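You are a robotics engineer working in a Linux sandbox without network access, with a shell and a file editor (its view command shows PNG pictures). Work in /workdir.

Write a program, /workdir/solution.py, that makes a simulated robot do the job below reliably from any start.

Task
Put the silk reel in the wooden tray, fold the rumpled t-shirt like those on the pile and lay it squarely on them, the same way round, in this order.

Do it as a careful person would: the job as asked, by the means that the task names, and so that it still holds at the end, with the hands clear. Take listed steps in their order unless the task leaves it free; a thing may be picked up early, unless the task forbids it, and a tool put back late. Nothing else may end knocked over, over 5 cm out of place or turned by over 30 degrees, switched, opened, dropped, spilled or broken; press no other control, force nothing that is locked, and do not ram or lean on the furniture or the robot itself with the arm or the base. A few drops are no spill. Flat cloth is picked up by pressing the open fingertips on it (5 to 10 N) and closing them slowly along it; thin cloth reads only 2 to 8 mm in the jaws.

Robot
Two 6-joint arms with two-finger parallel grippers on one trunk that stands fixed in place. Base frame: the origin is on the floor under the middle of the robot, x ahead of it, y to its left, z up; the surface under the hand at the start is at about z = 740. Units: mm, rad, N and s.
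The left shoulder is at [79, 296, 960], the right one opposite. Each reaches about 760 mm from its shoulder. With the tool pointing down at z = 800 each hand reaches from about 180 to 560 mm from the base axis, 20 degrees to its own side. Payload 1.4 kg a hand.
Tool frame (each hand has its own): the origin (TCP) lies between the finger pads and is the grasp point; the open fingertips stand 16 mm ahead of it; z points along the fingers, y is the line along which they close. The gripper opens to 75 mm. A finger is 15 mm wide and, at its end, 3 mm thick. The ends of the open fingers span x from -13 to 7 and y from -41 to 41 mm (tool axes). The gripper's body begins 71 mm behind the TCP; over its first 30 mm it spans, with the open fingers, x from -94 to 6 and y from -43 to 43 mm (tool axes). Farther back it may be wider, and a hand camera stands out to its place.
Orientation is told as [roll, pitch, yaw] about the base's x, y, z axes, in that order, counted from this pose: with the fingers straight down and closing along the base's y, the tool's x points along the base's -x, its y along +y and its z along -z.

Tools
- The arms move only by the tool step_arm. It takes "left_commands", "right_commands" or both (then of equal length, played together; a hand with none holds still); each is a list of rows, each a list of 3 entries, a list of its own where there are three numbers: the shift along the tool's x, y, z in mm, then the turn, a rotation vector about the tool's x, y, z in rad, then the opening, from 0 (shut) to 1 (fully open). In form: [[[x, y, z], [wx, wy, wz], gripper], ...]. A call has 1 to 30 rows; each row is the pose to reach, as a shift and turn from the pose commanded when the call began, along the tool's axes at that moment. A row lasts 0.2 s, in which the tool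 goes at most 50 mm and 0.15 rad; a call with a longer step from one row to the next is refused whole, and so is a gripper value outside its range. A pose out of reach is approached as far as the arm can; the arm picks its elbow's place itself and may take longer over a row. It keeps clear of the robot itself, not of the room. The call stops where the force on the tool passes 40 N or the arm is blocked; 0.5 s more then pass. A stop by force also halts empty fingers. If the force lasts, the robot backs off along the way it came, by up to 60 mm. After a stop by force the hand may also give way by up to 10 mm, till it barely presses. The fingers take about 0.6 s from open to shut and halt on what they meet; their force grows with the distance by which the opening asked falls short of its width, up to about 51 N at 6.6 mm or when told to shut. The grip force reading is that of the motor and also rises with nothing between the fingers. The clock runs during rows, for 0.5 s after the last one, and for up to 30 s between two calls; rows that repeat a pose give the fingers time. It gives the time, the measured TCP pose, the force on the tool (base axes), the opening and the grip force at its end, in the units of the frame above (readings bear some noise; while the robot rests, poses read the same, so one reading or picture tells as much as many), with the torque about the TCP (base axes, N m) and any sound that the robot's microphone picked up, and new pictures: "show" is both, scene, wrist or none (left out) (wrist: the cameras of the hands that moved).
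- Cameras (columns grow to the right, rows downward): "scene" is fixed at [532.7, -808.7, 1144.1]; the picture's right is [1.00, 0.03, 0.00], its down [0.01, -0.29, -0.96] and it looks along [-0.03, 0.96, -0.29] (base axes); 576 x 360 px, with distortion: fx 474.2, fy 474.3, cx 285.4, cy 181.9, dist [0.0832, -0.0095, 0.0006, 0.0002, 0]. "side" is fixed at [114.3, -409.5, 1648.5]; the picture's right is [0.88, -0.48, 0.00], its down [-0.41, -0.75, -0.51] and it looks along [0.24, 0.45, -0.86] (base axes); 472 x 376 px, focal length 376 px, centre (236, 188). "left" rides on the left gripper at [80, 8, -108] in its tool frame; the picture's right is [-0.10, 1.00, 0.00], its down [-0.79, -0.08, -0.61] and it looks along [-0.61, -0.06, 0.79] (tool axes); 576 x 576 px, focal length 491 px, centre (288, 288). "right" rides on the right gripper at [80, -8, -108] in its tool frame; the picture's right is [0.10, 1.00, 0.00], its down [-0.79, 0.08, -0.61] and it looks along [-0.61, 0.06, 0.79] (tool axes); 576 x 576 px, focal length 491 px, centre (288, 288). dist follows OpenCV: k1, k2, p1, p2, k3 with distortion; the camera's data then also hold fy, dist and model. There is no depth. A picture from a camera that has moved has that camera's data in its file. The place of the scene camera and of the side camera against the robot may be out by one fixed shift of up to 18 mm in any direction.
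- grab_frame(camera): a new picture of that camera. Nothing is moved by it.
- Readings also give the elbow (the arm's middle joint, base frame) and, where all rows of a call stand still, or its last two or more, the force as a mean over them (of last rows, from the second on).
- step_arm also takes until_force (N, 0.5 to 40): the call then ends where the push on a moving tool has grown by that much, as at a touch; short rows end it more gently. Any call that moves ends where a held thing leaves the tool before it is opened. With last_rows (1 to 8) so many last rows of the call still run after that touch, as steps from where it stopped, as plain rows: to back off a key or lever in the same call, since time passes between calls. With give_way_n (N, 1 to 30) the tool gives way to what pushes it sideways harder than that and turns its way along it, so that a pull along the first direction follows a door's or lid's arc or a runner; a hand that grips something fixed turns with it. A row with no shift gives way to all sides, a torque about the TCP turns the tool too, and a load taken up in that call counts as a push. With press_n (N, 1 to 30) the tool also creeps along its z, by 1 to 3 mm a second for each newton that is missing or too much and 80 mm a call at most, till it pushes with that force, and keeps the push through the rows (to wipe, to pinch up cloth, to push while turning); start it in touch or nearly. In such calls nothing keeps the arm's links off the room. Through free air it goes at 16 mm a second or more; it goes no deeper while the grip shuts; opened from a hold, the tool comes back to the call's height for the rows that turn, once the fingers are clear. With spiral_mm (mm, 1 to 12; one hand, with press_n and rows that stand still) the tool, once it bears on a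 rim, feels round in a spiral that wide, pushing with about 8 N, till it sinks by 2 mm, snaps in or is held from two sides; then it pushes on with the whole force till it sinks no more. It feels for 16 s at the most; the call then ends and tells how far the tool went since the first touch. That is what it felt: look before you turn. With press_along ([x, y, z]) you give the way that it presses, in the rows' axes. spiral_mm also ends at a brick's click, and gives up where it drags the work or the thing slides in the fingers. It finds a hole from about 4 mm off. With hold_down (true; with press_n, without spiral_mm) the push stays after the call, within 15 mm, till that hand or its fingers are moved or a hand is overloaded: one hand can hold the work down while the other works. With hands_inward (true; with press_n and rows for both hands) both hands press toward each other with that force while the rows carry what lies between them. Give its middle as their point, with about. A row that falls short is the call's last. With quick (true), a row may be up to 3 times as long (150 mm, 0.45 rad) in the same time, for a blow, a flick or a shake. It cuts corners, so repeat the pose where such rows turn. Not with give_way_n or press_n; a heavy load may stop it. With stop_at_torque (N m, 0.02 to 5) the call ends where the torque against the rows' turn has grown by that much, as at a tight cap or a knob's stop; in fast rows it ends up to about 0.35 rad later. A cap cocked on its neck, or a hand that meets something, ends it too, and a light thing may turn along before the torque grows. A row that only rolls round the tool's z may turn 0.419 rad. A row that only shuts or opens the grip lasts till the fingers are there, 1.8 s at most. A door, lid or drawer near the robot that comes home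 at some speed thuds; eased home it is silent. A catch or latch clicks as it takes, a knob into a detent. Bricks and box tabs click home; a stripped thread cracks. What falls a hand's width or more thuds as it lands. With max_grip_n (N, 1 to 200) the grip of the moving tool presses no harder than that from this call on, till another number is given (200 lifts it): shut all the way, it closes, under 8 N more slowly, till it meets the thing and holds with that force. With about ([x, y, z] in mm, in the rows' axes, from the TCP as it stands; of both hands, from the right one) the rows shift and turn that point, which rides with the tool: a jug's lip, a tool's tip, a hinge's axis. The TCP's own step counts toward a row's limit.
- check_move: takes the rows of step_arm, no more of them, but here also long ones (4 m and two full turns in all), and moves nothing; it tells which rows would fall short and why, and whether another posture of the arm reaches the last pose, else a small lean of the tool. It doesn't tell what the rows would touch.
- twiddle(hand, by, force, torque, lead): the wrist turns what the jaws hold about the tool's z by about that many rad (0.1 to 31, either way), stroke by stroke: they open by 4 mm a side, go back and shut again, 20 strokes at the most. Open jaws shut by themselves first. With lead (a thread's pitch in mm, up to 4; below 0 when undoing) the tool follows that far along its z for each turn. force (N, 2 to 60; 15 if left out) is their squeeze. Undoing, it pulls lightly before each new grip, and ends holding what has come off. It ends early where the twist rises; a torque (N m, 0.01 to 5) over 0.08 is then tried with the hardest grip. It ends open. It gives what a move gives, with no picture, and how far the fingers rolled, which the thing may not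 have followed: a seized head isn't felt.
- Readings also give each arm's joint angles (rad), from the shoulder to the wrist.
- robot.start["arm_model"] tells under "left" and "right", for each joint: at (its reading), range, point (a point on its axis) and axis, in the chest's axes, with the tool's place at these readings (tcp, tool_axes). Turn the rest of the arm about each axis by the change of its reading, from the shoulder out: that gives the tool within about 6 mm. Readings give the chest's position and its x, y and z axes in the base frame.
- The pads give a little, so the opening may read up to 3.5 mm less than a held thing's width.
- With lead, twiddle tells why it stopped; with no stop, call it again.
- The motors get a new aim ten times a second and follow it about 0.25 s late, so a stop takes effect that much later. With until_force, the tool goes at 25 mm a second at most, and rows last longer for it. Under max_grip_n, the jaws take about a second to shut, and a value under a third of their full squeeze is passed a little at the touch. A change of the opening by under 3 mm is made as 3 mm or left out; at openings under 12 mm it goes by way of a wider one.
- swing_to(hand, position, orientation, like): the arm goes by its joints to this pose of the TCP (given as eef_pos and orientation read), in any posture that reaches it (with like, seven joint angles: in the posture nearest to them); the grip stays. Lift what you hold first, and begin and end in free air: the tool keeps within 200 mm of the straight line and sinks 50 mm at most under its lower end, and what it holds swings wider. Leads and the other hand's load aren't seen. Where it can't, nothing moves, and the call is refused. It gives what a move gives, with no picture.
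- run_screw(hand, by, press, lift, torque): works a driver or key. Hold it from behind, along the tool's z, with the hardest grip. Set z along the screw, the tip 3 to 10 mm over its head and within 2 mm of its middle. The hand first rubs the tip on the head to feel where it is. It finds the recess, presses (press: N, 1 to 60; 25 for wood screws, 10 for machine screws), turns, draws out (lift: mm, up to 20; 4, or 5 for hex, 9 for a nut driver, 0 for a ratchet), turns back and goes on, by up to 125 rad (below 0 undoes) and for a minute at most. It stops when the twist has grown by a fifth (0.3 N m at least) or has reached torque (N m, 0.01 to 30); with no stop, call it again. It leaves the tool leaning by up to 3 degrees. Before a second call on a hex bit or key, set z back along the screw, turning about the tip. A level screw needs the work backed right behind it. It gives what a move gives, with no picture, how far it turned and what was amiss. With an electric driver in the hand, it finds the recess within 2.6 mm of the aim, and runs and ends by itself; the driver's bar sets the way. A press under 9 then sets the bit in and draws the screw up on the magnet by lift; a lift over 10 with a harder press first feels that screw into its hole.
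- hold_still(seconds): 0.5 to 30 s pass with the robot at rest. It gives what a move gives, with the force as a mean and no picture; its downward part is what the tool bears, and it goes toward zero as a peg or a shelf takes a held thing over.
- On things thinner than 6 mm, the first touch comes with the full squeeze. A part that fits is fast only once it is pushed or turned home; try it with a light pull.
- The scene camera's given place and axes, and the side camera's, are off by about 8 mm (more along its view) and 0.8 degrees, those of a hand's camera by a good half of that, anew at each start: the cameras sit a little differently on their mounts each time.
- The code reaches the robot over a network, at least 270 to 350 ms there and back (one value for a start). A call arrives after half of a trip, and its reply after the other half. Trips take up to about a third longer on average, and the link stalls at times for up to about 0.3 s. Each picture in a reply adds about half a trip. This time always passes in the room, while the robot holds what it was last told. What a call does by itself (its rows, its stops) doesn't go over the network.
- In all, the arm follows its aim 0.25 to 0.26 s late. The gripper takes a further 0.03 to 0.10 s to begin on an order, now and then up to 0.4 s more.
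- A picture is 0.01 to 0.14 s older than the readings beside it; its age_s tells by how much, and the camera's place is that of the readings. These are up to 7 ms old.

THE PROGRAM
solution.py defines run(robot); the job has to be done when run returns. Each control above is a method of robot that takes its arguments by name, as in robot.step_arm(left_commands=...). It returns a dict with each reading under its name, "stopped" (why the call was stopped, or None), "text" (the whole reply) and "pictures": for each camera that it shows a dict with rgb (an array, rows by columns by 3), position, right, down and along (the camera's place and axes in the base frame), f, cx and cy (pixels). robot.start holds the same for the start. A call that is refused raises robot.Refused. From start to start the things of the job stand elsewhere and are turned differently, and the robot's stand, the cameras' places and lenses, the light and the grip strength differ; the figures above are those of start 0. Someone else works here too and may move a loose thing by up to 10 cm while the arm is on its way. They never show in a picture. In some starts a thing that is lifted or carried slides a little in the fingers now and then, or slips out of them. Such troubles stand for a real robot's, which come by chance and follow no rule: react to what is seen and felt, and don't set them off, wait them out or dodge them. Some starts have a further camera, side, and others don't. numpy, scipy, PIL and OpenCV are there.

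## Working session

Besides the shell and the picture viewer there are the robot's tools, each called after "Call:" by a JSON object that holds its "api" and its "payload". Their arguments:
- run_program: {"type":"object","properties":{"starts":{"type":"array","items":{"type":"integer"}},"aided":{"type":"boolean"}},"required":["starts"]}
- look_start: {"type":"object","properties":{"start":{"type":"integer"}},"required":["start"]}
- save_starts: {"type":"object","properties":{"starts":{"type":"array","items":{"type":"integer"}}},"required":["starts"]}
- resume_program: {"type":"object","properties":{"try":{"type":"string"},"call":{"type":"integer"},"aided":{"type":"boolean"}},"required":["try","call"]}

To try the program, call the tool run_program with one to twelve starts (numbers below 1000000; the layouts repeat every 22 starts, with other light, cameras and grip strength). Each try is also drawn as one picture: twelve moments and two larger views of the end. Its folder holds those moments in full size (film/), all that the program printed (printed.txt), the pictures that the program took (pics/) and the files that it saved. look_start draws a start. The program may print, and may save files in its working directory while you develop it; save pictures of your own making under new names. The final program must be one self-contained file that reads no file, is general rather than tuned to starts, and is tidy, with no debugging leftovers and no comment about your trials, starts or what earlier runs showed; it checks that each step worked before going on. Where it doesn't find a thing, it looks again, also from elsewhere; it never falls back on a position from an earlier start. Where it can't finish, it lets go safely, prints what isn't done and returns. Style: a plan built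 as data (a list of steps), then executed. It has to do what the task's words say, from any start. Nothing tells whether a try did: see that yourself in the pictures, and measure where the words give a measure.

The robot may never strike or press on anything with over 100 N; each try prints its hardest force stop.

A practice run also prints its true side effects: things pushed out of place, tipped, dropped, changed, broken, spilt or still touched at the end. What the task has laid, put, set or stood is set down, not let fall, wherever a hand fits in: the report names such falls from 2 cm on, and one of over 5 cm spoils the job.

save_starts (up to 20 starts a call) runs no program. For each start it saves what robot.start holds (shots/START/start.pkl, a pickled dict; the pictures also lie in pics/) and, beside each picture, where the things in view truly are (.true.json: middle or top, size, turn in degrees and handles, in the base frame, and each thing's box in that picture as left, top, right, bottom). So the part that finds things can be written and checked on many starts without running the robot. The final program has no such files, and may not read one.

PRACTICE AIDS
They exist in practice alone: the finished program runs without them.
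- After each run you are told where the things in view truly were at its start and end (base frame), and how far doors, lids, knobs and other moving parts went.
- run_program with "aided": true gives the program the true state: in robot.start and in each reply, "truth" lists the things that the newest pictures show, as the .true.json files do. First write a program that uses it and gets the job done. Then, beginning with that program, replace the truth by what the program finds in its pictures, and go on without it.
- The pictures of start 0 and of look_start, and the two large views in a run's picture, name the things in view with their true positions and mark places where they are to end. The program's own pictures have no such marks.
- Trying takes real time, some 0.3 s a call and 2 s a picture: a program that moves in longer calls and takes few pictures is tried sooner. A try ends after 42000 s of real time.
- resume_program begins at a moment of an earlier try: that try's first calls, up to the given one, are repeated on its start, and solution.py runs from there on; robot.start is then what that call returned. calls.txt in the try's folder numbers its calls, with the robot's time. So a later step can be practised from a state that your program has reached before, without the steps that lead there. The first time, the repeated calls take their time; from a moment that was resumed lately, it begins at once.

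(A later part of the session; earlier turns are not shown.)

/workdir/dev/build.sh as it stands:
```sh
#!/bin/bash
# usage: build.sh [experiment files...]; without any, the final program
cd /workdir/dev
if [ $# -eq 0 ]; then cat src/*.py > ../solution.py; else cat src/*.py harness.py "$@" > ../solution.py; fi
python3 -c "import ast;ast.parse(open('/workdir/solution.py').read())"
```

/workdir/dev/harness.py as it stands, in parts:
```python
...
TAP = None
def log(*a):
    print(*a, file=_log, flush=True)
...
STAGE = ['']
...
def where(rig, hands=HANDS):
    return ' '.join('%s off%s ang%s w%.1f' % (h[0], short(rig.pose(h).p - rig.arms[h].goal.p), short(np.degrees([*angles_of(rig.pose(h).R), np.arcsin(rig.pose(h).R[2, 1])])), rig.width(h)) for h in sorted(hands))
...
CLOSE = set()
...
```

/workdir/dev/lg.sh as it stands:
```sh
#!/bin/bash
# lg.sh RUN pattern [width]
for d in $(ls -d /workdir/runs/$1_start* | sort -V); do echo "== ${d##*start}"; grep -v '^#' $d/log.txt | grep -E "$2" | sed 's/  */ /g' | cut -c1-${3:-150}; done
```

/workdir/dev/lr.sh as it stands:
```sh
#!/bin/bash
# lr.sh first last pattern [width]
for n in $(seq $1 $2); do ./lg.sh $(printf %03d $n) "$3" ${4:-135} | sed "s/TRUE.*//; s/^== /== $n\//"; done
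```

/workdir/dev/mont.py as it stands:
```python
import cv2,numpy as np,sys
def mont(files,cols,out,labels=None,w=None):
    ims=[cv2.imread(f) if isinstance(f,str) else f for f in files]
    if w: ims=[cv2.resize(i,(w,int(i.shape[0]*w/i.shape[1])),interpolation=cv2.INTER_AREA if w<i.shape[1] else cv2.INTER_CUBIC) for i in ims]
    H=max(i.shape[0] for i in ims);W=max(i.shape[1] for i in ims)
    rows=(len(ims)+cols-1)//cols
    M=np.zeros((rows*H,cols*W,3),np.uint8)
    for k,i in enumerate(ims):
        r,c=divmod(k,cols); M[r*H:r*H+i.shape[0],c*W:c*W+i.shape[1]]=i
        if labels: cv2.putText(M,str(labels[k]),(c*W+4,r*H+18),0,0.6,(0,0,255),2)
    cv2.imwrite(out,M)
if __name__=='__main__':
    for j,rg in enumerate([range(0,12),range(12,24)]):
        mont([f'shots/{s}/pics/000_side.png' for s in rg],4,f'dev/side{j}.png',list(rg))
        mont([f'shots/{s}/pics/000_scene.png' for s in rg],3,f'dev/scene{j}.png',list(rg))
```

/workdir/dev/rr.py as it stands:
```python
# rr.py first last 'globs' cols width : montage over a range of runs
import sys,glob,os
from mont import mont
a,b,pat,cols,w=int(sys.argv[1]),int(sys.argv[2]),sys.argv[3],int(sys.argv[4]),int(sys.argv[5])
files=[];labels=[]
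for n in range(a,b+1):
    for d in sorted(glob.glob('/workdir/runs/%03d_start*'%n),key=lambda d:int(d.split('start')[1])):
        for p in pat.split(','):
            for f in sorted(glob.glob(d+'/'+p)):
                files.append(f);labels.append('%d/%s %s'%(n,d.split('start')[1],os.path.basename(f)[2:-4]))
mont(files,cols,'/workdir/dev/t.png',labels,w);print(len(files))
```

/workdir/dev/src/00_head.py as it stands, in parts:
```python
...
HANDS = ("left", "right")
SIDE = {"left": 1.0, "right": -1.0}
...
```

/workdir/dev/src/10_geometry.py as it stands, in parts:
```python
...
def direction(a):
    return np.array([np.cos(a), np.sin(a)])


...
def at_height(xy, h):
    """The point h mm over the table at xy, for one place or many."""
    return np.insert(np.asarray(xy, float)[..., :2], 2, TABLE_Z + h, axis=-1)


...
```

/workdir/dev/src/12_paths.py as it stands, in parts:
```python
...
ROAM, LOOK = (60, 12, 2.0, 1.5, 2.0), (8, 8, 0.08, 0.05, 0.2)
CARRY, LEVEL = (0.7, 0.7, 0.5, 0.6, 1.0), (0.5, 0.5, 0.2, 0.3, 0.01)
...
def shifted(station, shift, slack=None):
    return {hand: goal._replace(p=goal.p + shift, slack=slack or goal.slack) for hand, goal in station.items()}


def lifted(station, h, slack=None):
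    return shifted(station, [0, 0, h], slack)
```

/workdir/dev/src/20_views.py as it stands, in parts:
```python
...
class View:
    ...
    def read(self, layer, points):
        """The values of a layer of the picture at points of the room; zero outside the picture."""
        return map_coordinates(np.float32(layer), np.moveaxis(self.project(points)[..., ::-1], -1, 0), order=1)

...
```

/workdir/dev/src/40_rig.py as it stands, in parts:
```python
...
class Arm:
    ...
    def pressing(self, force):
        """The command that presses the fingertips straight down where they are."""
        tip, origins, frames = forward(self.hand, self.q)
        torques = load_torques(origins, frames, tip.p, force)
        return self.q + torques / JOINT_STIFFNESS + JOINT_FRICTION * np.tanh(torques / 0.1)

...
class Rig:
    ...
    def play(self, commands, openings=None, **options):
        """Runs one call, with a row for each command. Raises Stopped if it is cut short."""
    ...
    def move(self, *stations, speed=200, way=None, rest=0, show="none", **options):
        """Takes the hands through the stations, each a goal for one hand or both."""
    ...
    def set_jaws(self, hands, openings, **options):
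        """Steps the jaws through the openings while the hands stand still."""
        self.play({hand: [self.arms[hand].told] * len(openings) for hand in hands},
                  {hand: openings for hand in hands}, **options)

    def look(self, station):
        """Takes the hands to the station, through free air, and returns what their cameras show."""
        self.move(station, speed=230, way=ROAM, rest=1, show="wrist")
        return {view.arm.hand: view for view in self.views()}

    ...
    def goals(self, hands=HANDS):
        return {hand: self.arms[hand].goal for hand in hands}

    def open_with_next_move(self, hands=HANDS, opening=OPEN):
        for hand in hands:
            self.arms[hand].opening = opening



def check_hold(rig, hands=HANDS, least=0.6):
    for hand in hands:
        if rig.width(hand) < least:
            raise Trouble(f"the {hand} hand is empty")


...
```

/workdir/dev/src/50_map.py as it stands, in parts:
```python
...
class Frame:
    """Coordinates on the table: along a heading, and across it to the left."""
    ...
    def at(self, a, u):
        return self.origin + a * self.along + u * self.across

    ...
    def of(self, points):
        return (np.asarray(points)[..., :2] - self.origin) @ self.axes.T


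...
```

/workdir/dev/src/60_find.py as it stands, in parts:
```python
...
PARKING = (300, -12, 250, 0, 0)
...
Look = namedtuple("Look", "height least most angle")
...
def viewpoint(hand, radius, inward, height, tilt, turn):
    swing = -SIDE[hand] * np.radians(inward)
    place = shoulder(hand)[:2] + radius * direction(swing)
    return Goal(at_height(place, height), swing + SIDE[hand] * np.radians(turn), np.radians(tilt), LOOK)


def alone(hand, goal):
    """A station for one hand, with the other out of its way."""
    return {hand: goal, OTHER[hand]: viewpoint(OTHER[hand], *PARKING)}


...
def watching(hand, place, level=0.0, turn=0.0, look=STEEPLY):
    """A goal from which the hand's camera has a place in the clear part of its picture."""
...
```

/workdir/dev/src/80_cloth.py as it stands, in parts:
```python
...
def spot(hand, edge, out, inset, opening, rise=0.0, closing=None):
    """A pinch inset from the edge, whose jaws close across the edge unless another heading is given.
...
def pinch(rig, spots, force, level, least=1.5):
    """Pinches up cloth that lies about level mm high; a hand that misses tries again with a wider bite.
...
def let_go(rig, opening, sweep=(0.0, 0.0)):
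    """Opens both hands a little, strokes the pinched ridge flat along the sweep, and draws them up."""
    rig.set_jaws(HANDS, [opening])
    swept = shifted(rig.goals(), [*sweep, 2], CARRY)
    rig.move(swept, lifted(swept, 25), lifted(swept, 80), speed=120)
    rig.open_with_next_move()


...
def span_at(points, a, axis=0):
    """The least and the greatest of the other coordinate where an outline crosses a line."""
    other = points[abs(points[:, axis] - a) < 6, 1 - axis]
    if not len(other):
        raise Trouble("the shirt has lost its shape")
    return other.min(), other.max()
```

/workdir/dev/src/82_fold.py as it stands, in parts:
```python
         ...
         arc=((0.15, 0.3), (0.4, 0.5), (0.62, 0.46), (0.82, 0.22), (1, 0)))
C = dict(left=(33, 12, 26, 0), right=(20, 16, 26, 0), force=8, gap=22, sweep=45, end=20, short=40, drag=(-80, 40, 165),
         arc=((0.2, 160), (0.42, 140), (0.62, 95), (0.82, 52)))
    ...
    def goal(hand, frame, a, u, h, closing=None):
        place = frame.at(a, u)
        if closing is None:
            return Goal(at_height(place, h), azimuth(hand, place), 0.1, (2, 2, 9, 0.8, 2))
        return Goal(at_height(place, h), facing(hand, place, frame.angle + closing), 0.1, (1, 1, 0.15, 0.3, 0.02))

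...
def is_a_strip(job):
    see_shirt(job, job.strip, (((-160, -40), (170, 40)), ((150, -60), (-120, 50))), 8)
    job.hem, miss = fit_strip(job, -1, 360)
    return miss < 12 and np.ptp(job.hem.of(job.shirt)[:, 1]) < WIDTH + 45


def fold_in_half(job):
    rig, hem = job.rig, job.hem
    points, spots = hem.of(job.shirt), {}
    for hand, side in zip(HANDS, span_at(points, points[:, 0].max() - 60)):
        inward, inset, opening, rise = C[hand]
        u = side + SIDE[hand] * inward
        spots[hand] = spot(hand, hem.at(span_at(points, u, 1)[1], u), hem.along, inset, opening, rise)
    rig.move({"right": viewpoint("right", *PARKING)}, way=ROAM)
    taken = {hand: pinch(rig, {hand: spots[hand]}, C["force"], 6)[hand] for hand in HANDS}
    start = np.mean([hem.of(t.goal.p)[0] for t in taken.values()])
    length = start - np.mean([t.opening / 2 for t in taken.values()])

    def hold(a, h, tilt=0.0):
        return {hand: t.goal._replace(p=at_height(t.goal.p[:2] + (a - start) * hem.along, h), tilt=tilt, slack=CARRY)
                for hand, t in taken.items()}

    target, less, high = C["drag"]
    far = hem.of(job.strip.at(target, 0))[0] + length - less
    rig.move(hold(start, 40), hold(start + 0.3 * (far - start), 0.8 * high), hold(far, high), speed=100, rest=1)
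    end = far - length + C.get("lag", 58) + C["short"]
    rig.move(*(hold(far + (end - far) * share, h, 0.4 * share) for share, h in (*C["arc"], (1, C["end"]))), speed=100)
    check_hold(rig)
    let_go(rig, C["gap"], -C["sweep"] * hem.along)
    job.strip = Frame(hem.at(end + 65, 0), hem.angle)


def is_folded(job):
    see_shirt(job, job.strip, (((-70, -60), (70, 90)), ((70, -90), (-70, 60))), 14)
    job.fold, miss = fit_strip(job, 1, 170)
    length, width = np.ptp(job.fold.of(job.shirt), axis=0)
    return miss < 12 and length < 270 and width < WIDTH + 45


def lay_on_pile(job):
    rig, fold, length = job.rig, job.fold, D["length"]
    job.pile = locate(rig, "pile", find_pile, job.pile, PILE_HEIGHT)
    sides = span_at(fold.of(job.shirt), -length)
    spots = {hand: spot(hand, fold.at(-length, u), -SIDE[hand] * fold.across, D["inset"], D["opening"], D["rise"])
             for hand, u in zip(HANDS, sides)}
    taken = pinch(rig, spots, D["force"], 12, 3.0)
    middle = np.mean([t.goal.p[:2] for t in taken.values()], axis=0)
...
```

```bash
cd /workdir/dev && ./lr.sh 35 38 'update|pinch|SAYS|seen|fit|FAIL|Error|place' ; python3 rr.py 35 38 'q_*Cl*.jpg,o_*.jpg' 7 200
```

```text
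== 35/0
019_start0 B CLOSE={'C'};C.update(left=(33,12,26,0)) 
 pinch l+2 l off[1,4,-1] ang[-34,4,1] w0.0
 pinch l+2 l off[2,6,-1] ang[-34,4,2] w3.7
 pinch l+12 l off[2,7,-1] ang[-34,4,2] w3.6
 pinch r+12 r off[2,3,0] ang[-36,-13,1] w4.4
 seen 4 area 41 a -116..104 [-108,97] [-106,104] [-103,110] [-96,115] 
 fit 10 [96,27] miss 9.1
== 36/9
019_start9 B CLOSE={'C'};C.update(left=(33,12,26,0)) 
 pinch l-0 l off[2,2,3] ang[-36,17,1] w0.0
 pinch l+4 l off[4,2,3] ang[-36,17,1] w1.8
 pinch r+2 r off[2,1,1] ang[-35,-9,1] w4.9
 seen 4 area 43 a -121..108 [-95,101] [-101,103] [-103,106] [-98,113] 
 fit 2 [103,-2] miss 8.2
== 37/0
019_start0 B CLOSE={'C'};C.update(left=(20,16,26,0.3)) 
 pinch l+2 l off[-4,-5,-4] ang[-35,6,16] w0.0
 pinch l+2 l off[-4,-8,-4] ang[-35,6,16] w0.0
 pinch l+2 l off[-4,-5,-3] ang[-35,7,16] w0.0
 SAYS Could not fold it in half: the fingers get no hold of the shirt.
 seen 4 area 82 a -215..220 [-110,85] [-112,89] [-107,90] [-101,91] 
 fit 0 [-210,-11] miss 6.9
 pinch l-2 l off[-3,-4,-4] ang[-35,5,16] w0.0
 pinch l-6 l off[-3,-5,-4] ang[-35,5,16] w0.0
 pinch l-2 l off[-3,-7,-3] ang[-35,5,15] w1.9
 SAYS Could not fold it in half: the fingers get no hold of the shirt.
 seen 4 area 81 a -215..222 [-110,85] [-112,89] [-106,90] [-102,91] 
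 fit -0 [-210,-7] miss 6.9
 pinch l-2 l off[-4,-3,-4] ang[-36,5,16] w0.0
 pinch l+0 l off[-4,-6,-4] ang[-36,5,16] w0.0
 pinch l+0 l off[-6,-7,-3] ang[-36,5,15] w1.5
 SAYS Could not fold it in half: the fingers get no hold of the shirt.
 FAILED
== 38/9
019_start9 B CLOSE={'C'};C.update(left=(20,16,26,0.3)) 
 pinch l+0 l off[-6,-8,1] ang[-39,21,15] w0.0
 pinch l-2 l off[-6,-6,1] ang[-39,20,16] w0.0
 pinch l-0 l off[-5,-7,1] ang[-39,20,15] w2.6
 SAYS Could not fold it in half: the fingers get no hold of the shirt.
 seen 4 area 85 a -219..226 [-111,85] [-115,86] [-109,90] [-110,95] 
 fit 1 [-216,-17] miss 7.8
 pinch l+0 l off[-4,-6,1] ang[-39,19,16] w0.0
 pinch l-0 l off[-7,-6,1] ang[-39,18,16] w0.0
 pinch l-2 l off[-6,-7,1] ang[-38,18,16] w2.9
 SAYS Could not fold it in half: the fingers get no hold of the shirt.
 seen 4 area 85 a -219..224 [-111,85] [-116,86] [-110,89] [-112,94] 
 fit 1 [-216,-15] miss 7.9
 pinch l+0 l off[-5,-4,1] ang[-39,18,16] w0.0
 pinch l+0 l off[-4,-5,1] ang[-39,18,16] w3.1
 pinch l-4 l off[-2,-4,1] ang[-38,18,16] w0.3
 SAYS Could not fold it in half: the fingers get no hold of the shirt.
 FAILED
52
```

```bash
cd /workdir/dev && python3 - <<'E'
from mont import mont
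import glob
g=lambda p:sorted(glob.glob('/workdir/runs/'+p))
f=g('035*/q_*.jpg')+g('036*/q_*.jpg')+g('038*/q_*.jpg')[:2]+g('035*/o_*.jpg')+g('036*/o_*.jpg')
mont(f,6,'t.png',[x.split('/')[-2][:3]+x.split('/')[-1][1:-4] for x in f],240)
E
```

```text
(no output)
```

View /workdir/dev/t.png

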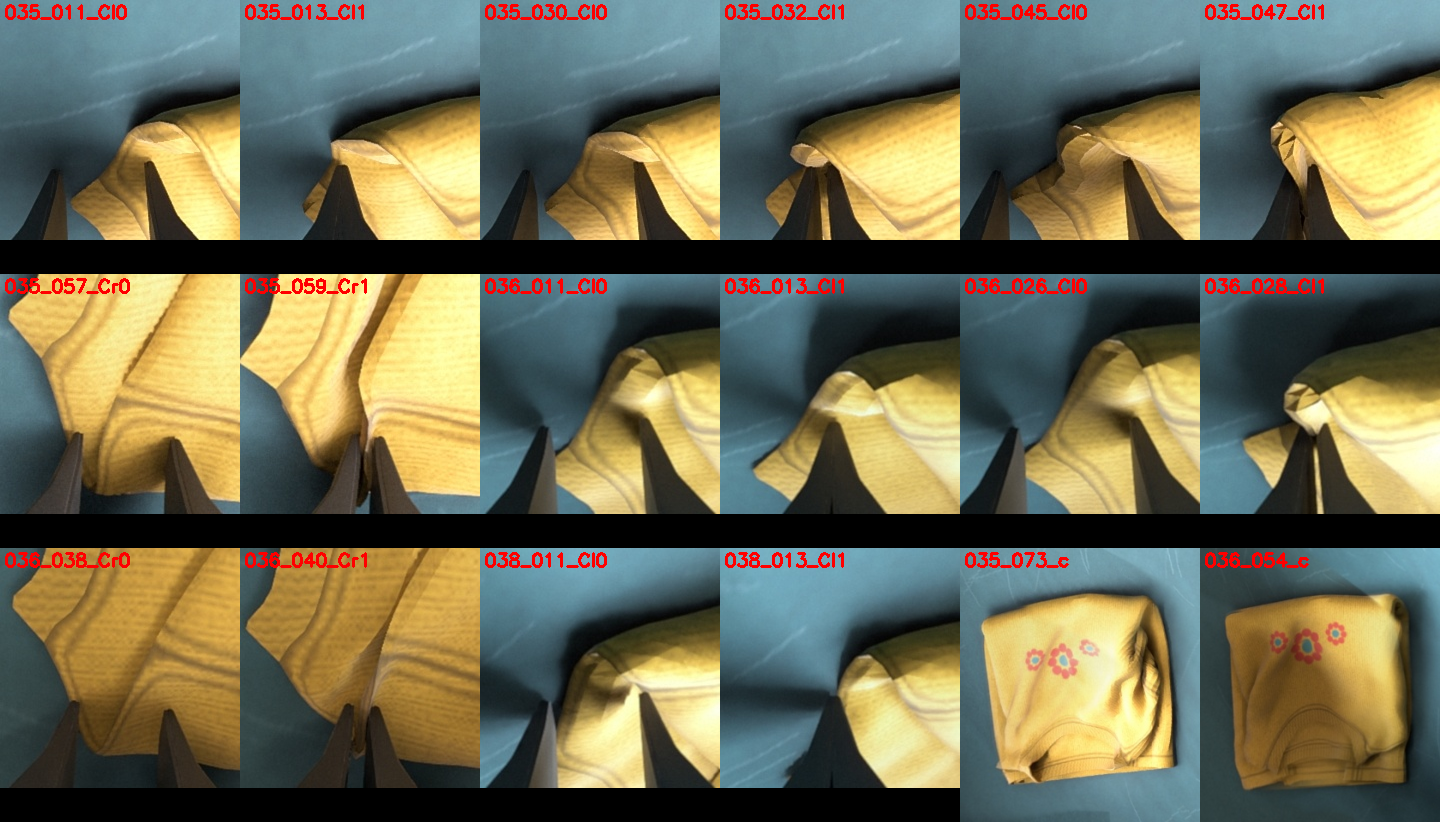

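```bash
cd /workdir/dev && cat > x2.py <<'E'
def peek(job, tag):
    hem = job.hem; top = hem.of(job.shirt)[:, 0].max()
    v = job.rig.look(alone('right', watching('right', hem.at(top - 40, -30), 0, 0.0, Look(70, 0.6, 0.7, 0.3))))['right']
    cv2.imwrite('w_%03d_%s.jpg' % (TAP.n, tag), v.rgb[:300, 60:516, ::-1])
def dab(job, mode):
    rig, hem = job.rig, job.hem; points = hem.of(job.shirt); top = points[:, 0].max(); peek(job, 'pre')
    for back in ((48, 80, 112, 150, 190, 230) if mode == 'dab' else (50, 200)):
        side = span_at(points, top - back)[0]
        if mode == 'dab':
            s = spot('right', hem.at(top - back, side), -hem.across, 11, 16, closing=hem.angle); rig.open_with_next_move(['right'], 12.0)
            st = {'right': s.goal}; rig.move({**alone('right', s.goal), **lifted(st, 40)}, way=ROAM); rig.move(st, speed=80); arm = rig.arms['right']
            rig.play({'right': [arm.told + k * (arm.pressing(10) - arm.told) for k in (.3, .6, 1, 1, 1, 1)]}); log('  dab', where(rig, ['right'])); rig.move(lifted(st, 40))
        else:
            s = spot('right', hem.at(top - back, side), -hem.across, 14, 36); rig.move(alone('right', lifted({'right': s.goal}, 90)['right']), way=ROAM)
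            pinch(rig, {'right': s}, 8, 8); rig.set_jaws(['right'], [16.0]); sw = shifted(rig.goals(['right']), [*(-22 * hem.across), -2], CARRY); rig.move(sw, lifted(sw, 25), lifted(sw, 60), speed=100)
    rig.open_with_next_move(); peek(job, 'post'); is_a_strip(job)
_steps = steps
def steps(job, letters, seen=None):
    if letters[0] == 'P': STAGE[0] = 'P'; dab(job, MODE); letters = letters[1:]
    _steps(job, letters, seen)
E
./build.sh x1.py x2.py; cat > queue.txt <<'E'
019_start9 B PC TRIES=1;MODE='dab';C.update(left=(20,16,26,0))
019_start9 B PC TRIES=1;MODE='pinch';C.update(left=(20,16,26,0))
019_start9 B C TRIES=1;CLOSE={'C'};C.update(left=(48,22,30,0))
E
```

```text
(no output)
```

Call:
{"api": "resume_program", "payload": {"try": "019_start9", "call": 95}}

```text
start 9: the program ran to its end; ended at 290 s after 97 calls; force stops 0; side effects: none; picture: runs/039_start9/film.png
truly, at the start (base frame, mm): silk reel middle [542.0, -431.0, 761.0], turned -139.0 degrees; wooden tray top [340.0, 280.0, 744.0], turned -100.0 degrees; rumpled t-shirt middle [365.0, -30.0, 748.0], its own corners (two of the hem, then the upper outer ends) [[290.0, 121.0, 742.0], [167.0, -103.0, 742.0], [412.0, -268.0, 743.0], [418.0, 170.0, 741.0]], the middle of its top edge [540.0, -35.0, 742.0], 67% lying open; folded yellow t-shirt middle [338.0, -417.0, 771.0], turned -89.0 degrees; folded yellow t-shirt middle [349.0, -424.0, 750.0], turned -91.0 degrees; wooden tray middle [340.0, 280.0, 750.0], turned -100.0 degrees; shoulder piece middle [222.0, -705.0, 753.0], turned -77.0 degrees; neck disc middle [319.0, -705.0, 744.0], turned -90.0 degrees
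truly, at the end (base frame, mm): silk reel middle [338.0, 284.0, 766.0], turned -59.0 degrees; wooden tray top [340.0, 280.0, 744.0], turned -100.0 degrees; rumpled t-shirt middle [515.0, -38.0, 746.0], its own corners (two of the hem, then the upper outer ends) [[611.0, 161.0, 750.0], [669.0, 110.0, 759.0], [415.0, -101.0, 746.0], [472.0, -148.0, 754.0]], the middle of its top edge [406.0, -201.0, 742.0], 58% lying open; folded yellow t-shirt middle [338.0, -417.0, 771.0], turned -89.0 degrees; folded yellow t-shirt middle [349.0, -424.0, 750.0], turned -91.0 degrees; wooden tray middle [340.0, 280.0, 750.0], turned -100.0 degrees; neck disc middle [319.0, -705.0, 744.0], turned -90.0 degrees
```

Call:
{"api": "resume_program", "payload": {"try": "019_start9", "call": 95}}

```text
start 9: the program ran to its end; ended at 303 s after 77 calls; force stops 0; side effects: none; picture: runs/040_start9/film.png
truly, at the start (base frame, mm): silk reel middle [542.0, -431.0, 761.0], turned -139.0 degrees; wooden tray top [340.0, 280.0, 744.0], turned -100.0 degrees; rumpled t-shirt middle [365.0, -30.0, 748.0], its own corners (two of the hem, then the upper outer ends) [[290.0, 121.0, 742.0], [167.0, -103.0, 742.0], [412.0, -268.0, 743.0], [418.0, 170.0, 741.0]], the middle of its top edge [540.0, -35.0, 742.0], 67% lying open; folded yellow t-shirt middle [338.0, -417.0, 771.0], turned -89.0 degrees; folded yellow t-shirt middle [349.0, -424.0, 750.0], turned -91.0 degrees; wooden tray middle [340.0, 280.0, 750.0], turned -100.0 degrees; shoulder piece middle [222.0, -705.0, 753.0], turned -77.0 degrees; neck disc middle [319.0, -705.0, 744.0], turned -90.0 degrees
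truly, at the end (base frame, mm): silk reel middle [338.0, 284.0, 766.0], turned -59.0 degrees; wooden tray top [340.0, 280.0, 744.0], turned -100.0 degrees; rumpled t-shirt middle [511.0, -128.0, 754.0], its own corners (two of the hem, then the upper outer ends) [[572.0, 38.0, 750.0], [634.0, -4.0, 759.0], [452.0, -149.0, 775.0], [492.0, -120.0, 779.0]], the middle of its top edge [508.0, -203.0, 763.0], 40% lying open; folded yellow t-shirt middle [338.0, -417.0, 771.0], turned -89.0 degrees; folded yellow t-shirt middle [349.0, -424.0, 750.0], turned -91.0 degrees; wooden tray middle [340.0, 280.0, 750.0], turned -100.0 degrees
```

Call:
{"api": "resume_program", "payload": {"try": "019_start9", "call": 95}}

```text
start 9: the program ran to its end; ended at 254 s after 54 calls; force stops 0; side effects: none; picture: runs/041_start9/film.png
truly, at the start (base frame, mm): silk reel middle [542.0, -431.0, 761.0], turned -139.0 degrees; wooden tray top [340.0, 280.0, 744.0], turned -100.0 degrees; rumpled t-shirt middle [365.0, -30.0, 748.0], its own corners (two of the hem, then the upper outer ends) [[290.0, 121.0, 742.0], [167.0, -103.0, 742.0], [412.0, -268.0, 743.0], [418.0, 170.0, 741.0]], the middle of its top edge [540.0, -35.0, 742.0], 67% lying open; folded yellow t-shirt middle [338.0, -417.0, 771.0], turned -89.0 degrees; folded yellow t-shirt middle [349.0, -424.0, 750.0], turned -91.0 degrees; wooden tray middle [340.0, 280.0, 750.0], turned -100.0 degrees; shoulder piece middle [222.0, -705.0, 753.0], turned -77.0 degrees; neck disc middle [319.0, -705.0, 744.0], turned -90.0 degrees
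truly, at the end (base frame, mm): silk reel middle [338.0, 284.0, 766.0], turned -59.0 degrees; wooden tray top [340.0, 280.0, 744.0], turned -100.0 degrees; rumpled t-shirt middle [504.0, -76.0, 754.0], its own corners (two of the hem, then the upper outer ends) [[549.0, 33.0, 751.0], [602.0, -17.0, 749.0], [534.0, -106.0, 745.0], [449.0, -97.0, 747.0]], the middle of its top edge [563.0, 16.0, 756.0], 30% lying open; wooden tray middle [340.0, 280.0, 750.0], turned -100.0 degrees; folded yellow t-shirt middle [338.0, -417.0, 771.0], turned -89.0 degrees; folded yellow t-shirt middle [349.0, -424.0, 750.0], turned -91.0 degrees
```

```bash
cd /workdir/dev && ./lr.sh 39 41 'update|pinch|SAYS|seen|fit|FAIL|Error|dab' ; python3 rr.py 39 41 'w_*.jpg,o_*.jpg' 5 280
```

```text
== 39/9
019_start9 B TRIES=1;MODE='dab';C.update(left=(20,16,26,0)) 
 dab r off[0,0,3] ang[-35,6,0] w12.2
 dab r off[2,0,3] ang[-36,7,0] w12.2
 dab r off[1,1,3] ang[-36,6,0] w12.2
 dab r off[2,1,3] ang[-36,7,0] w12.2
 dab r off[1,0,3] ang[-36,7,0] w12.2
 dab r off[4,2,3] ang[-36,12,1] w12.2
 seen 4 area 84 a -217..225 [-123,77] [-122,85] [-111,92] [-108,97] 
 fit 5 [-208,-30] miss 9.0
 pinch l-0 l off[3,2,4] ang[-32,12,1] w0.0
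 pinch l+4 l off[3,4,4] ang[-32,12,1] w0.0
 pinch l+6 l off[4,4,4] ang[-32,13,1] w1.0
 SAYS Could not fold it in half: the fingers get no hold of the shirt.
 FAILED
== 40/9
019_start9 B TRIES=1;MODE='pinch';C.update(left=(20,16,26,0)) 
 pinch r+4 r off[6,-4,2] ang[54,5,-2] w4.7
 pinch r+6 r off[6,-4,3] ang[55,8,-2] w4.7
 seen 4 area 85 a -211..224 [-118,80] [-125,81] [-127,83] [-126,86] 
 fit 1 [-208,-23] miss 10.1
 pinch l-0 l off[5,0,3] ang[-36,9,1] w1.8
 pinch r+2 r off[2,1,2] ang[-35,-5,1] w4.9
 SAYS Could not fold it in half: the left hand is empty.
 FAILED
== 41/9
019_start9 B TRIES=1;CLOSE={'C'};C.update(left=(48,22,30,0)) 
 pinch l+2 l off[1,0,4] ang[-36,20,0] w0.0
 pinch l-4 l off[1,0,4] ang[-36,19,0] w2.3
 pinch r+6 r off[3,2,1] ang[-34,-10,1] w4.4
 seen 4 area 42 a -107..115 [-84,109] [-97,110] [-104,109] [-93,107] 
 fit 2 [109,16] miss 8.5
7
```

View /workdir/dev/t.png

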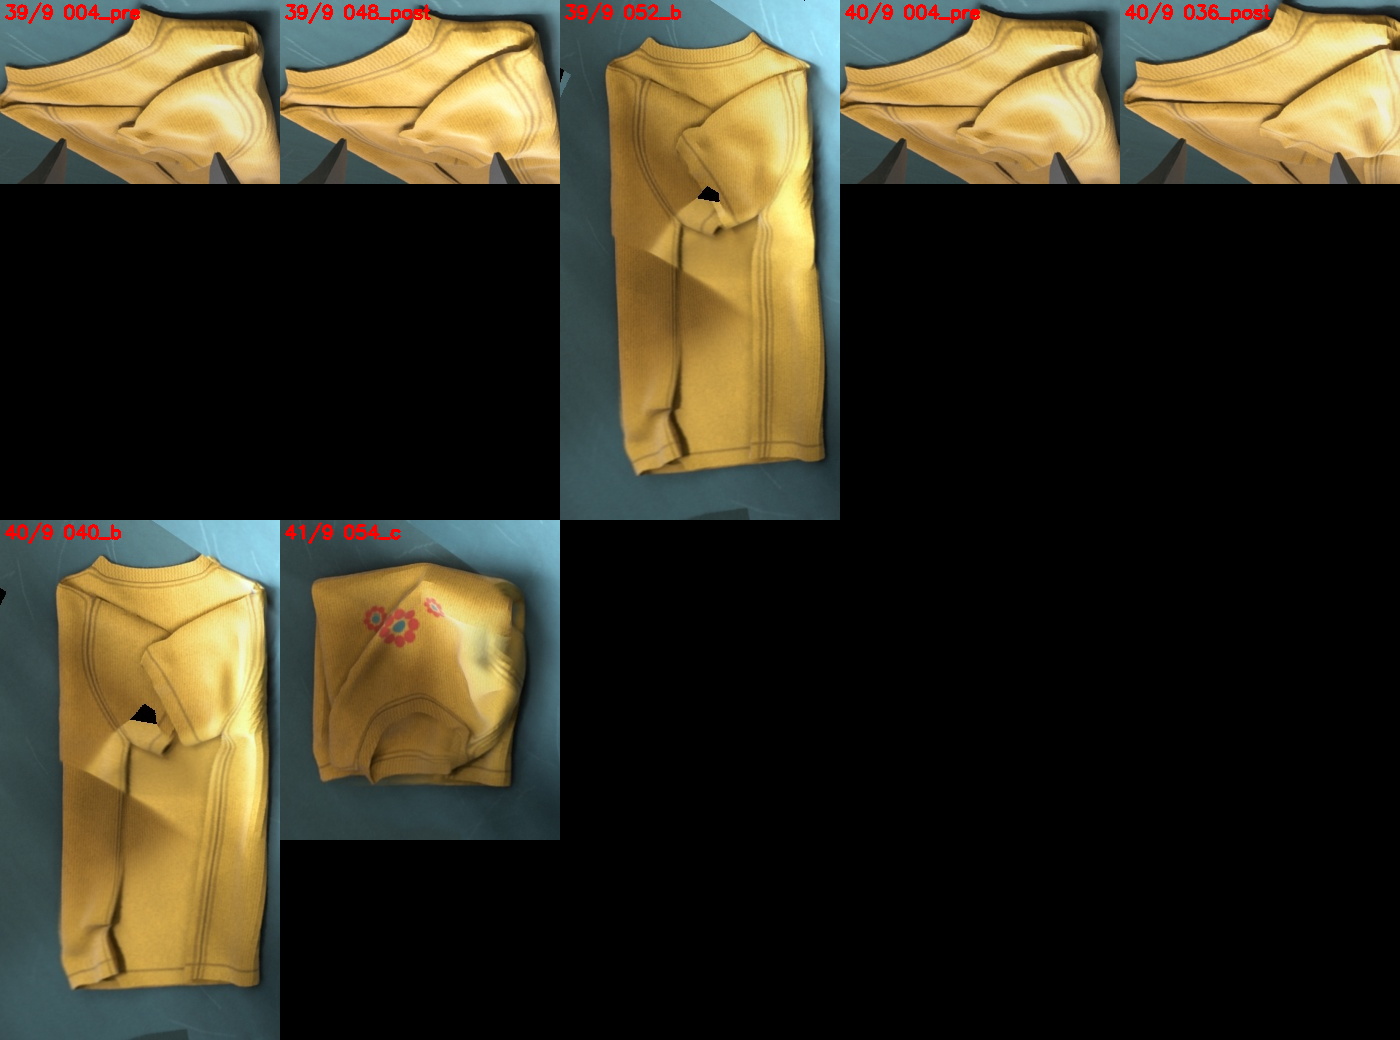

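```bash
cd /workdir/dev && ./build.sh x1.py; cat > queue.txt <<'E'
019_start9 B C TRIES=1;CLOSE={'C'};C.update(left=(16,26,30,0.05))
019_start9 B C TRIES=1;CLOSE={'C'};C.update(left=(16,26,30,0.05),force=14)
019_start0 B C TRIES=1;CLOSE={'C'};C.update(left=(16,26,30,0.05))
019_start0 B C TRIES=1;CLOSE={'C'};C.update(left=(16,32,42,0.05),force=10)
E
```

```text
(no output)
```

Call:
{"api": "resume_program", "payload": {"try": "019_start9", "call": 95}}

```text
start 9: the program ran to its end; ended at 237 s after 39 calls; force stops 0; side effects: none; picture: runs/042_start9/film.png
truly, at the start (base frame, mm): silk reel middle [542.0, -431.0, 761.0], turned -139.0 degrees; wooden tray top [340.0, 280.0, 744.0], turned -100.0 degrees; rumpled t-shirt middle [365.0, -30.0, 748.0], its own corners (two of the hem, then the upper outer ends) [[290.0, 121.0, 742.0], [167.0, -103.0, 742.0], [412.0, -268.0, 743.0], [418.0, 170.0, 741.0]], the middle of its top edge [540.0, -35.0, 742.0], 67% lying open; folded yellow t-shirt middle [338.0, -417.0, 771.0], turned -89.0 degrees; folded yellow t-shirt middle [349.0, -424.0, 750.0], turned -91.0 degrees; wooden tray middle [340.0, 280.0, 750.0], turned -100.0 degrees; shoulder piece middle [222.0, -705.0, 753.0], turned -77.0 degrees; neck disc middle [319.0, -705.0, 744.0], turned -90.0 degrees
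truly, at the end (base frame, mm): silk reel middle [338.0, 284.0, 766.0], turned -59.0 degrees; wooden tray top [340.0, 280.0, 744.0], turned -100.0 degrees; rumpled t-shirt middle [513.0, -66.0, 751.0], its own corners (two of the hem, then the upper outer ends) [[565.0, 47.0, 751.0], [617.0, -12.0, 753.0], [481.0, -41.0, 766.0], [483.0, -34.0, 749.0]], the middle of its top edge [574.0, 3.0, 746.0], 31% lying open; wooden tray middle [340.0, 280.0, 750.0], turned -100.0 degrees; folded yellow t-shirt middle [338.0, -417.0, 771.0], turned -89.0 degrees; folded yellow t-shirt middle [349.0, -424.0, 750.0], turned -91.0 degrees
```

Call:
{"api": "resume_program", "payload": {"try": "019_start9", "call": 95}}

```text
start 9: the program ran to its end; ended at 260 s after 54 calls; force stops 0; side effects: none; picture: runs/043_start9/film.png
truly, at the start (base frame, mm): silk reel middle [542.0, -431.0, 761.0], turned -139.0 degrees; wooden tray top [340.0, 280.0, 744.0], turned -100.0 degrees; rumpled t-shirt middle [365.0, -30.0, 748.0], its own corners (two of the hem, then the upper outer ends) [[290.0, 121.0, 742.0], [167.0, -103.0, 742.0], [412.0, -268.0, 743.0], [418.0, 170.0, 741.0]], the middle of its top edge [540.0, -35.0, 742.0], 67% lying open; folded yellow t-shirt middle [338.0, -417.0, 771.0], turned -89.0 degrees; folded yellow t-shirt middle [349.0, -424.0, 750.0], turned -91.0 degrees; wooden tray middle [340.0, 280.0, 750.0], turned -100.0 degrees; shoulder piece middle [222.0, -705.0, 753.0], turned -77.0 degrees; neck disc middle [319.0, -705.0, 744.0], turned -90.0 degrees
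truly, at the end (base frame, mm): silk reel middle [338.0, 284.0, 766.0], turned -59.0 degrees; wooden tray top [340.0, 280.0, 744.0], turned -100.0 degrees; rumpled t-shirt middle [511.0, -60.0, 753.0], its own corners (two of the hem, then the upper outer ends) [[556.0, 45.0, 752.0], [605.0, -10.0, 753.0], [492.0, -34.0, 772.0], [536.0, -32.0, 747.0]], the middle of its top edge [564.0, 6.0, 750.0], 30% lying open; wooden tray middle [340.0, 280.0, 750.0], turned -100.0 degrees; folded yellow t-shirt middle [338.0, -417.0, 771.0], turned -89.0 degrees; folded yellow t-shirt middle [349.0, -424.0, 750.0], turned -91.0 degrees
```

Call:
{"api": "resume_program", "payload": {"try": "019_start0", "call": 115}}

```text
start 0: the program ran to its end; ended at 288 s after 54 calls; force stops 0; side effects: none; picture: runs/044_start0/film.png
truly, at the start (base frame, mm): silk reel middle [666.0, -145.0, 761.0], turned -50.0 degrees; wooden tray top [285.0, 405.0, 744.0], turned -107.0 degrees; rumpled t-shirt middle [372.0, 119.0, 748.0], its own corners (two of the hem, then the upper outer ends) [[300.0, 270.0, 742.0], [173.0, 49.0, 742.0], [415.0, -121.0, 743.0], [429.0, 317.0, 741.0]], the middle of its top edge [547.0, 110.0, 742.0], 67% lying open; folded yellow t-shirt middle [338.0, -267.0, 771.0], turned -89.0 degrees; folded yellow t-shirt middle [349.0, -274.0, 750.0], turned -91.0 degrees; neck disc middle [319.0, -555.0, 744.0], turned -90.0 degrees; wooden tray middle [285.0, 405.0, 750.0], turned -107.0 degrees
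truly, at the end (base frame, mm): silk reel middle [282.0, 405.0, 766.0], turned 132.0 degrees; wooden tray top [285.0, 405.0, 744.0], turned -107.0 degrees; rumpled t-shirt middle [523.0, 37.0, 752.0], its own corners (two of the hem, then the upper outer ends) [[549.0, 149.0, 753.0], [616.0, 83.0, 755.0], [505.0, 64.0, 767.0], [523.0, 47.0, 745.0]], the middle of its top edge [570.0, 115.0, 747.0], 31% lying open; folded yellow t-shirt middle [338.0, -267.0, 771.0], turned -89.0 degrees; folded yellow t-shirt middle [349.0, -274.0, 750.0], turned -91.0 degrees; wooden tray middle [285.0, 405.0, 750.0], turned -107.0 degrees
```

Call:
{"api": "resume_program", "payload": {"try": "019_start0", "call": 115}}

```text
start 0: the program ran to its end; ended at 262 s after 39 calls; force stops 0; side effects: none; picture: runs/045_start0/film.png
truly, at the start (base frame, mm): silk reel middle [666.0, -145.0, 761.0], turned -50.0 degrees; wooden tray top [285.0, 405.0, 744.0], turned -107.0 degrees; rumpled t-shirt middle [372.0, 119.0, 748.0], its own corners (two of the hem, then the upper outer ends) [[300.0, 270.0, 742.0], [173.0, 49.0, 742.0], [415.0, -121.0, 743.0], [429.0, 317.0, 741.0]], the middle of its top edge [547.0, 110.0, 742.0], 67% lying open; folded yellow t-shirt middle [338.0, -267.0, 771.0], turned -89.0 degrees; folded yellow t-shirt middle [349.0, -274.0, 750.0], turned -91.0 degrees; neck disc middle [319.0, -555.0, 744.0], turned -90.0 degrees; wooden tray middle [285.0, 405.0, 750.0], turned -107.0 degrees
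truly, at the end (base frame, mm): silk reel middle [282.0, 405.0, 766.0], turned 132.0 degrees; wooden tray top [285.0, 405.0, 744.0], turned -107.0 degrees; rumpled t-shirt middle [523.0, 38.0, 752.0], its own corners (two of the hem, then the upper outer ends) [[554.0, 147.0, 753.0], [618.0, 73.0, 751.0], [506.0, 77.0, 765.0], [514.0, 44.0, 745.0]], the middle of its top edge [568.0, 126.0, 746.0], 31% lying open; folded yellow t-shirt middle [338.0, -267.0, 771.0], turned -89.0 degrees; folded yellow t-shirt middle [349.0, -274.0, 750.0], turned -91.0 degrees; wooden tray middle [285.0, 405.0, 750.0], turned -107.0 degrees
```

```bash
cd /workdir/dev && ./lr.sh 42 45 'update|pinch|SAYS|seen|fit|FAIL|Error|dab' ; python3 rr.py 41 45 'q_*Cl*.jpg,o_*.jpg' 8 180
```

```text
== 42/9
019_start9 B TRIES=1;CLOSE={'C'};C.update(left=(16,26,30,0.05)) 
 pinch l+0 l off[3,2,4] ang[-36,13,4] w4.2
 pinch r-2 r off[5,3,1] ang[-35,-5,1] w4.2
 seen 4 area 44 a -130..104 [-78,112] [-94,116] [-98,111] [-100,105] 
 fit -4 [100,8] miss 7.9
== 43/9
019_start9 B TRIES=1;CLOSE={'C'};C.update(left=(16,26,30,0.05),force=14) 
 pinch l+0 l off[4,2,3] ang[-36,13,4] w1.6
 pinch l-0 l off[4,5,3] ang[-36,12,5] w2.3
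 pinch r-0 r off[5,2,1] ang[-35,-6,1] w3.9
 seen 4 area 41 a -125..107 [-91,102] [-96,106] [-109,100] [-105,95] 
 fit -6 [99,-3] miss 7.7
== 44/0
019_start0 B TRIES=1;CLOSE={'C'};C.update(left=(16,26,30,0.05)) 
 pinch l+0 l off[1,5,1] ang[-35,3,4] w3.2
 pinch l+4 l off[0,5,0] ang[-34,3,4] w5.4
 pinch r+4 r off[2,2,-1] ang[-33,-7,1] w1.7
 seen 4 area 42 a -118..102 [-88,112] [-94,114] [-99,111] [-104,109] 
 fit -3 [97,12] miss 9.0
== 45/0
019_start0 B TRIES=1;CLOSE={'C'};C.update(left=(16,32,42,0.05),force=10) 
 pinch l+2 l off[2,4,0] ang[-34,3,4] w2.7
 pinch r+4 r off[2,3,-1] ang[-33,-4,1] w3.1
 seen 4 area 41 a -122..103 [-88,116] [-93,120] [-99,114] [-104,107] 
 fit -6 [96,8] miss 9.2
21
```

View /workdir/dev/t.png

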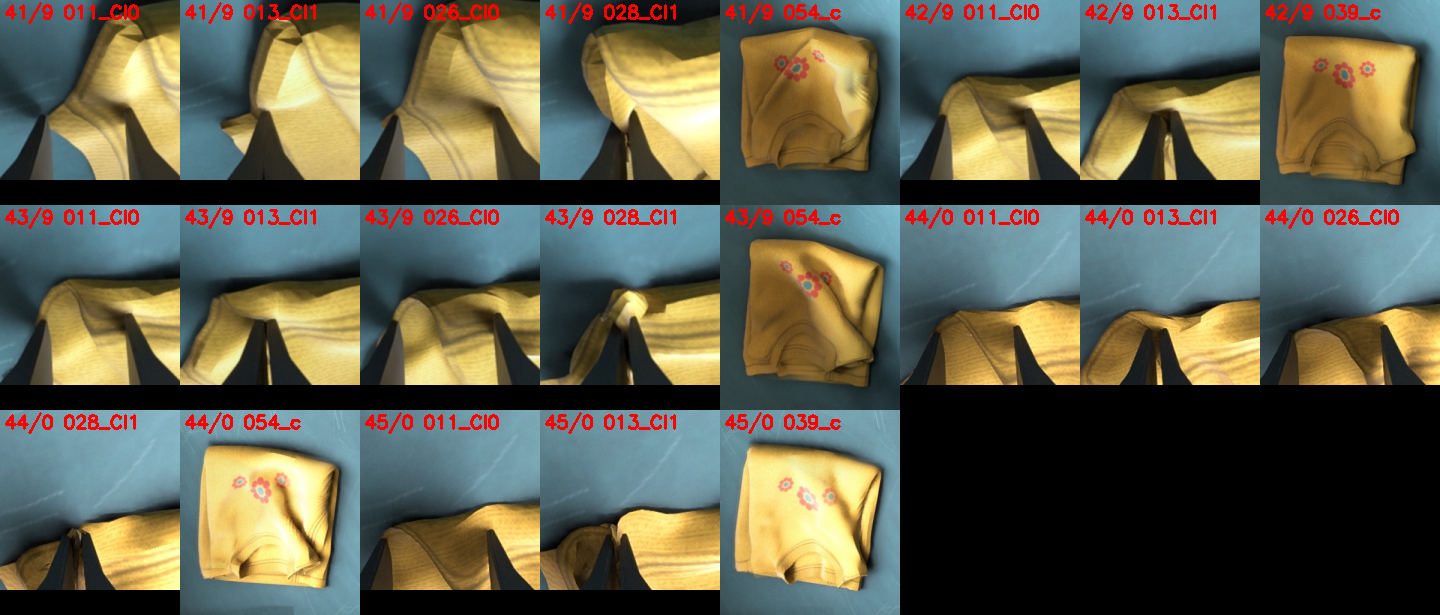

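```bash
cd /workdir/dev && python3 - <<'E'
f='/workdir/dev/src/82_fold.py';s=open(f).read()
a=s.index('def fold_in_half');b=s.index('def is_folded')
s=s[:a]+'''def fold_in_half(job):
    rig, hem = job.rig, job.hem
    points, spots = hem.of(job.shirt), {}
    for hand, side in zip(HANDS, span_at(points, points[:, 0].max() - 60)):
        inward, inset, opening, rise = C[hand]
        u = side + SIDE[hand] * inward
        spots[hand] = spot(hand, hem.at(span_at(points, u, 1)[1], u), hem.along, inset, opening, rise)
    cross, sense = C.get("cross"), 1
    if cross:
        back, inset, opening, tilt0, tilt1 = cross
        a = hem.of(spots["left"].edge)[0] - back
        s = spot("left", hem.at(a, span_at(points, a - 10)[0]), -hem.across, inset, opening)
        sense = -np.sign(direction(s.goal.yaw) @ hem.along)
        spots["left"] = s._replace(goal=s.goal._replace(tilt=sense * tilt0, slack=(0.5, 0.5, 0.1, 0.08, 0.01)))
    rig.move({"right": viewpoint("right", *PARKING)}, way=ROAM)
    taken = {"left": pinch(rig, {"left": spots["left"]}, C["force"], 8)["left"]}
    rig.arms["left"].goal = rig.arms["left"].goal._replace(slack=(0.7, 0.7, 0.2, 0.3, 1.0))
    taken.update(pinch(rig, {"right": spots["right"]}, C["force"], 6))
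    held = {hand: hem.of(t.goal.p) for hand, t in taken.items()}
    own = {hand: held[hand][0] - (8 if cross and hand == "left" else t.opening / 2) for hand, t in taken.items()}
    start, length = np.mean([p[0] for p in held.values()]), np.mean(list(own.values()))

    def hold(a, h, turn):
        station = {}
        for hand, t in taken.items():
            extra = (own[hand] - length) * direction(np.pi * turn)
            place = hem.at(a + extra[0], held[hand][1] - SIDE[hand] * C["spread"] * min(3 * turn, 1))
            station[hand] = t.goal._replace(p=at_height(place, h + extra[1]), tilt=0.8 * max(turn - 0.5, 0), slack=CARRY)
        if cross:
            station["left"] = station["left"]._replace(tilt=sense * (tilt0 + (tilt1 - tilt0) * turn), slack=(0.7, 0.7, 0.2, 0.2, 1.0))
        return station

    target, less, high = C["drag"]
    far = hem.of(job.strip.at(target, 0))[0] + length - less
    rig.move(hold(start - 4, 40, 0.1), hold(start + 0.3 * (far - start), 0.8 * high, 0.25), hold(far, high, 0.3), speed=100, rest=1)
    end = far - length + C.get("lag", 58) + C["short"]
    rig.move(*(hold(far + (end - far) * share, h, 0.3 + 0.7 * share) for share, h in (*C["arc"], (1, C["end"]))), speed=100)
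    check_hold(rig)
    let_go(rig, C["gap"], -C["sweep"] * hem.along)
    job.strip = Frame(hem.at(end + 65, 0), hem.angle)


'''+s[b:]
s=s.replace('C = dict(left=(33, 12, 26, 0),','C = dict(spread=0, left=(16, 26, 30, 0.1),')
open(f,'w').write(s)
E
./build.sh x1.py; cat > queue.txt <<'E'
019_start9 B C TRIES=1;CLOSE={'C'};C.update(cross=(12,12,36,0.4,-0.7))
019_start0 B C TRIES=1;CLOSE={'C'};C.update(cross=(12,12,36,0.4,-0.7))
019_start9 B C TRIES=1;CLOSE={'C'};C.update(left=(14,26,34,0.12),spread=3)
019_start0 B C TRIES=1;CLOSE={'C'};C.update(left=(14,26,34,0.12),spread=3)
E
sed -i "s/^PLANS = .*/PLANS = {None: ('SRABCD', 'SNAPS={\"D\"}'), 44: ('SRABC', 'C.update(cross=(12,12,36,0.4,-0.7))')}/" x1.py; ./build.sh x1.py; python3 fake.py 44; grep -v '^#' /tmp/dry_start44/log.txt | cut -c1-170 | tail -7
```

```text
  fit 0 [-221,-1] miss 1.9
C t 0.0
  pinch l off[-16,3,-40] ang[-124,-17,-4] w4.0
  pinch r off[-15,-10,-31] ang[-36,-1,-4] w4.0
  hold l off[-1,3,-4] ang[-121,37,2] w4.0 r off[0,2,-4] ang[-20,22,27] w4.0
  seen 6 area 93 a -194..174 [-268,-141] [-333,-24] [-352,-6] [-317,-12] TRUE [[-86,-321],[168,-299],[169,-3],[-198,-242],[-96,-27]] top 54
  fit -1 [111,0] miss 1.8
```

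Call:
{"api": "resume_program", "payload": {"try": "019_start9", "call": 95}}

```text
start 9: the program ran to its end; ended at 242 s after 39 calls; force stops 0; side effects: none; picture: runs/046_start9/film.png
truly, at the start (base frame, mm): silk reel middle [542.0, -431.0, 761.0], turned -139.0 degrees; wooden tray top [340.0, 280.0, 744.0], turned -100.0 degrees; rumpled t-shirt middle [365.0, -30.0, 748.0], its own corners (two of the hem, then the upper outer ends) [[290.0, 121.0, 742.0], [167.0, -103.0, 742.0], [412.0, -268.0, 743.0], [418.0, 170.0, 741.0]], the middle of its top edge [540.0, -35.0, 742.0], 67% lying open; folded yellow t-shirt middle [338.0, -417.0, 771.0], turned -89.0 degrees; folded yellow t-shirt middle [349.0, -424.0, 750.0], turned -91.0 degrees; wooden tray middle [340.0, 280.0, 750.0], turned -100.0 degrees; shoulder piece middle [222.0, -705.0, 753.0], turned -77.0 degrees; neck disc middle [319.0, -705.0, 744.0], turned -90.0 degrees
truly, at the end (base frame, mm): silk reel middle [338.0, 284.0, 766.0], turned -59.0 degrees; wooden tray top [340.0, 280.0, 744.0], turned -100.0 degrees; rumpled t-shirt middle [508.0, -59.0, 753.0], its own corners (two of the hem, then the upper outer ends) [[564.0, 53.0, 751.0], [613.0, -10.0, 754.0], [551.0, -125.0, 749.0], [464.0, -47.0, 757.0]], the middle of its top edge [571.0, 8.0, 749.0], 32% lying open; wooden tray middle [340.0, 280.0, 750.0], turned -100.0 degrees; folded yellow t-shirt middle [338.0, -417.0, 771.0], turned -89.0 degrees; folded yellow t-shirt middle [349.0, -424.0, 750.0], turned -91.0 degrees
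```

Call:
{"api": "resume_program", "payload": {"try": "019_start0", "call": 115}}

```text
start 0: the program ran to its end; ended at 265 s after 39 calls; force stops 0; side effects: none; picture: runs/047_start0/film.png
truly, at the start (base frame, mm): silk reel middle [666.0, -145.0, 761.0], turned -50.0 degrees; wooden tray top [285.0, 405.0, 744.0], turned -107.0 degrees; rumpled t-shirt middle [372.0, 119.0, 748.0], its own corners (two of the hem, then the upper outer ends) [[300.0, 270.0, 742.0], [173.0, 49.0, 742.0], [415.0, -121.0, 743.0], [429.0, 317.0, 741.0]], the middle of its top edge [547.0, 110.0, 742.0], 67% lying open; folded yellow t-shirt middle [338.0, -267.0, 771.0], turned -89.0 degrees; folded yellow t-shirt middle [349.0, -274.0, 750.0], turned -91.0 degrees; neck disc middle [319.0, -555.0, 744.0], turned -90.0 degrees; wooden tray middle [285.0, 405.0, 750.0], turned -107.0 degrees
truly, at the end (base frame, mm): silk reel middle [282.0, 405.0, 766.0], turned 132.0 degrees; wooden tray top [285.0, 405.0, 744.0], turned -107.0 degrees; rumpled t-shirt middle [515.0, 39.0, 752.0], its own corners (two of the hem, then the upper outer ends) [[539.0, 166.0, 754.0], [614.0, 89.0, 755.0], [494.0, 61.0, 750.0], [484.0, 14.0, 746.0]], the middle of its top edge [575.0, 122.0, 747.0], 32% lying open; folded yellow t-shirt middle [338.0, -267.0, 771.0], turned -89.0 degrees; folded yellow t-shirt middle [349.0, -274.0, 750.0], turned -91.0 degrees; wooden tray middle [285.0, 405.0, 750.0], turned -107.0 degrees
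```

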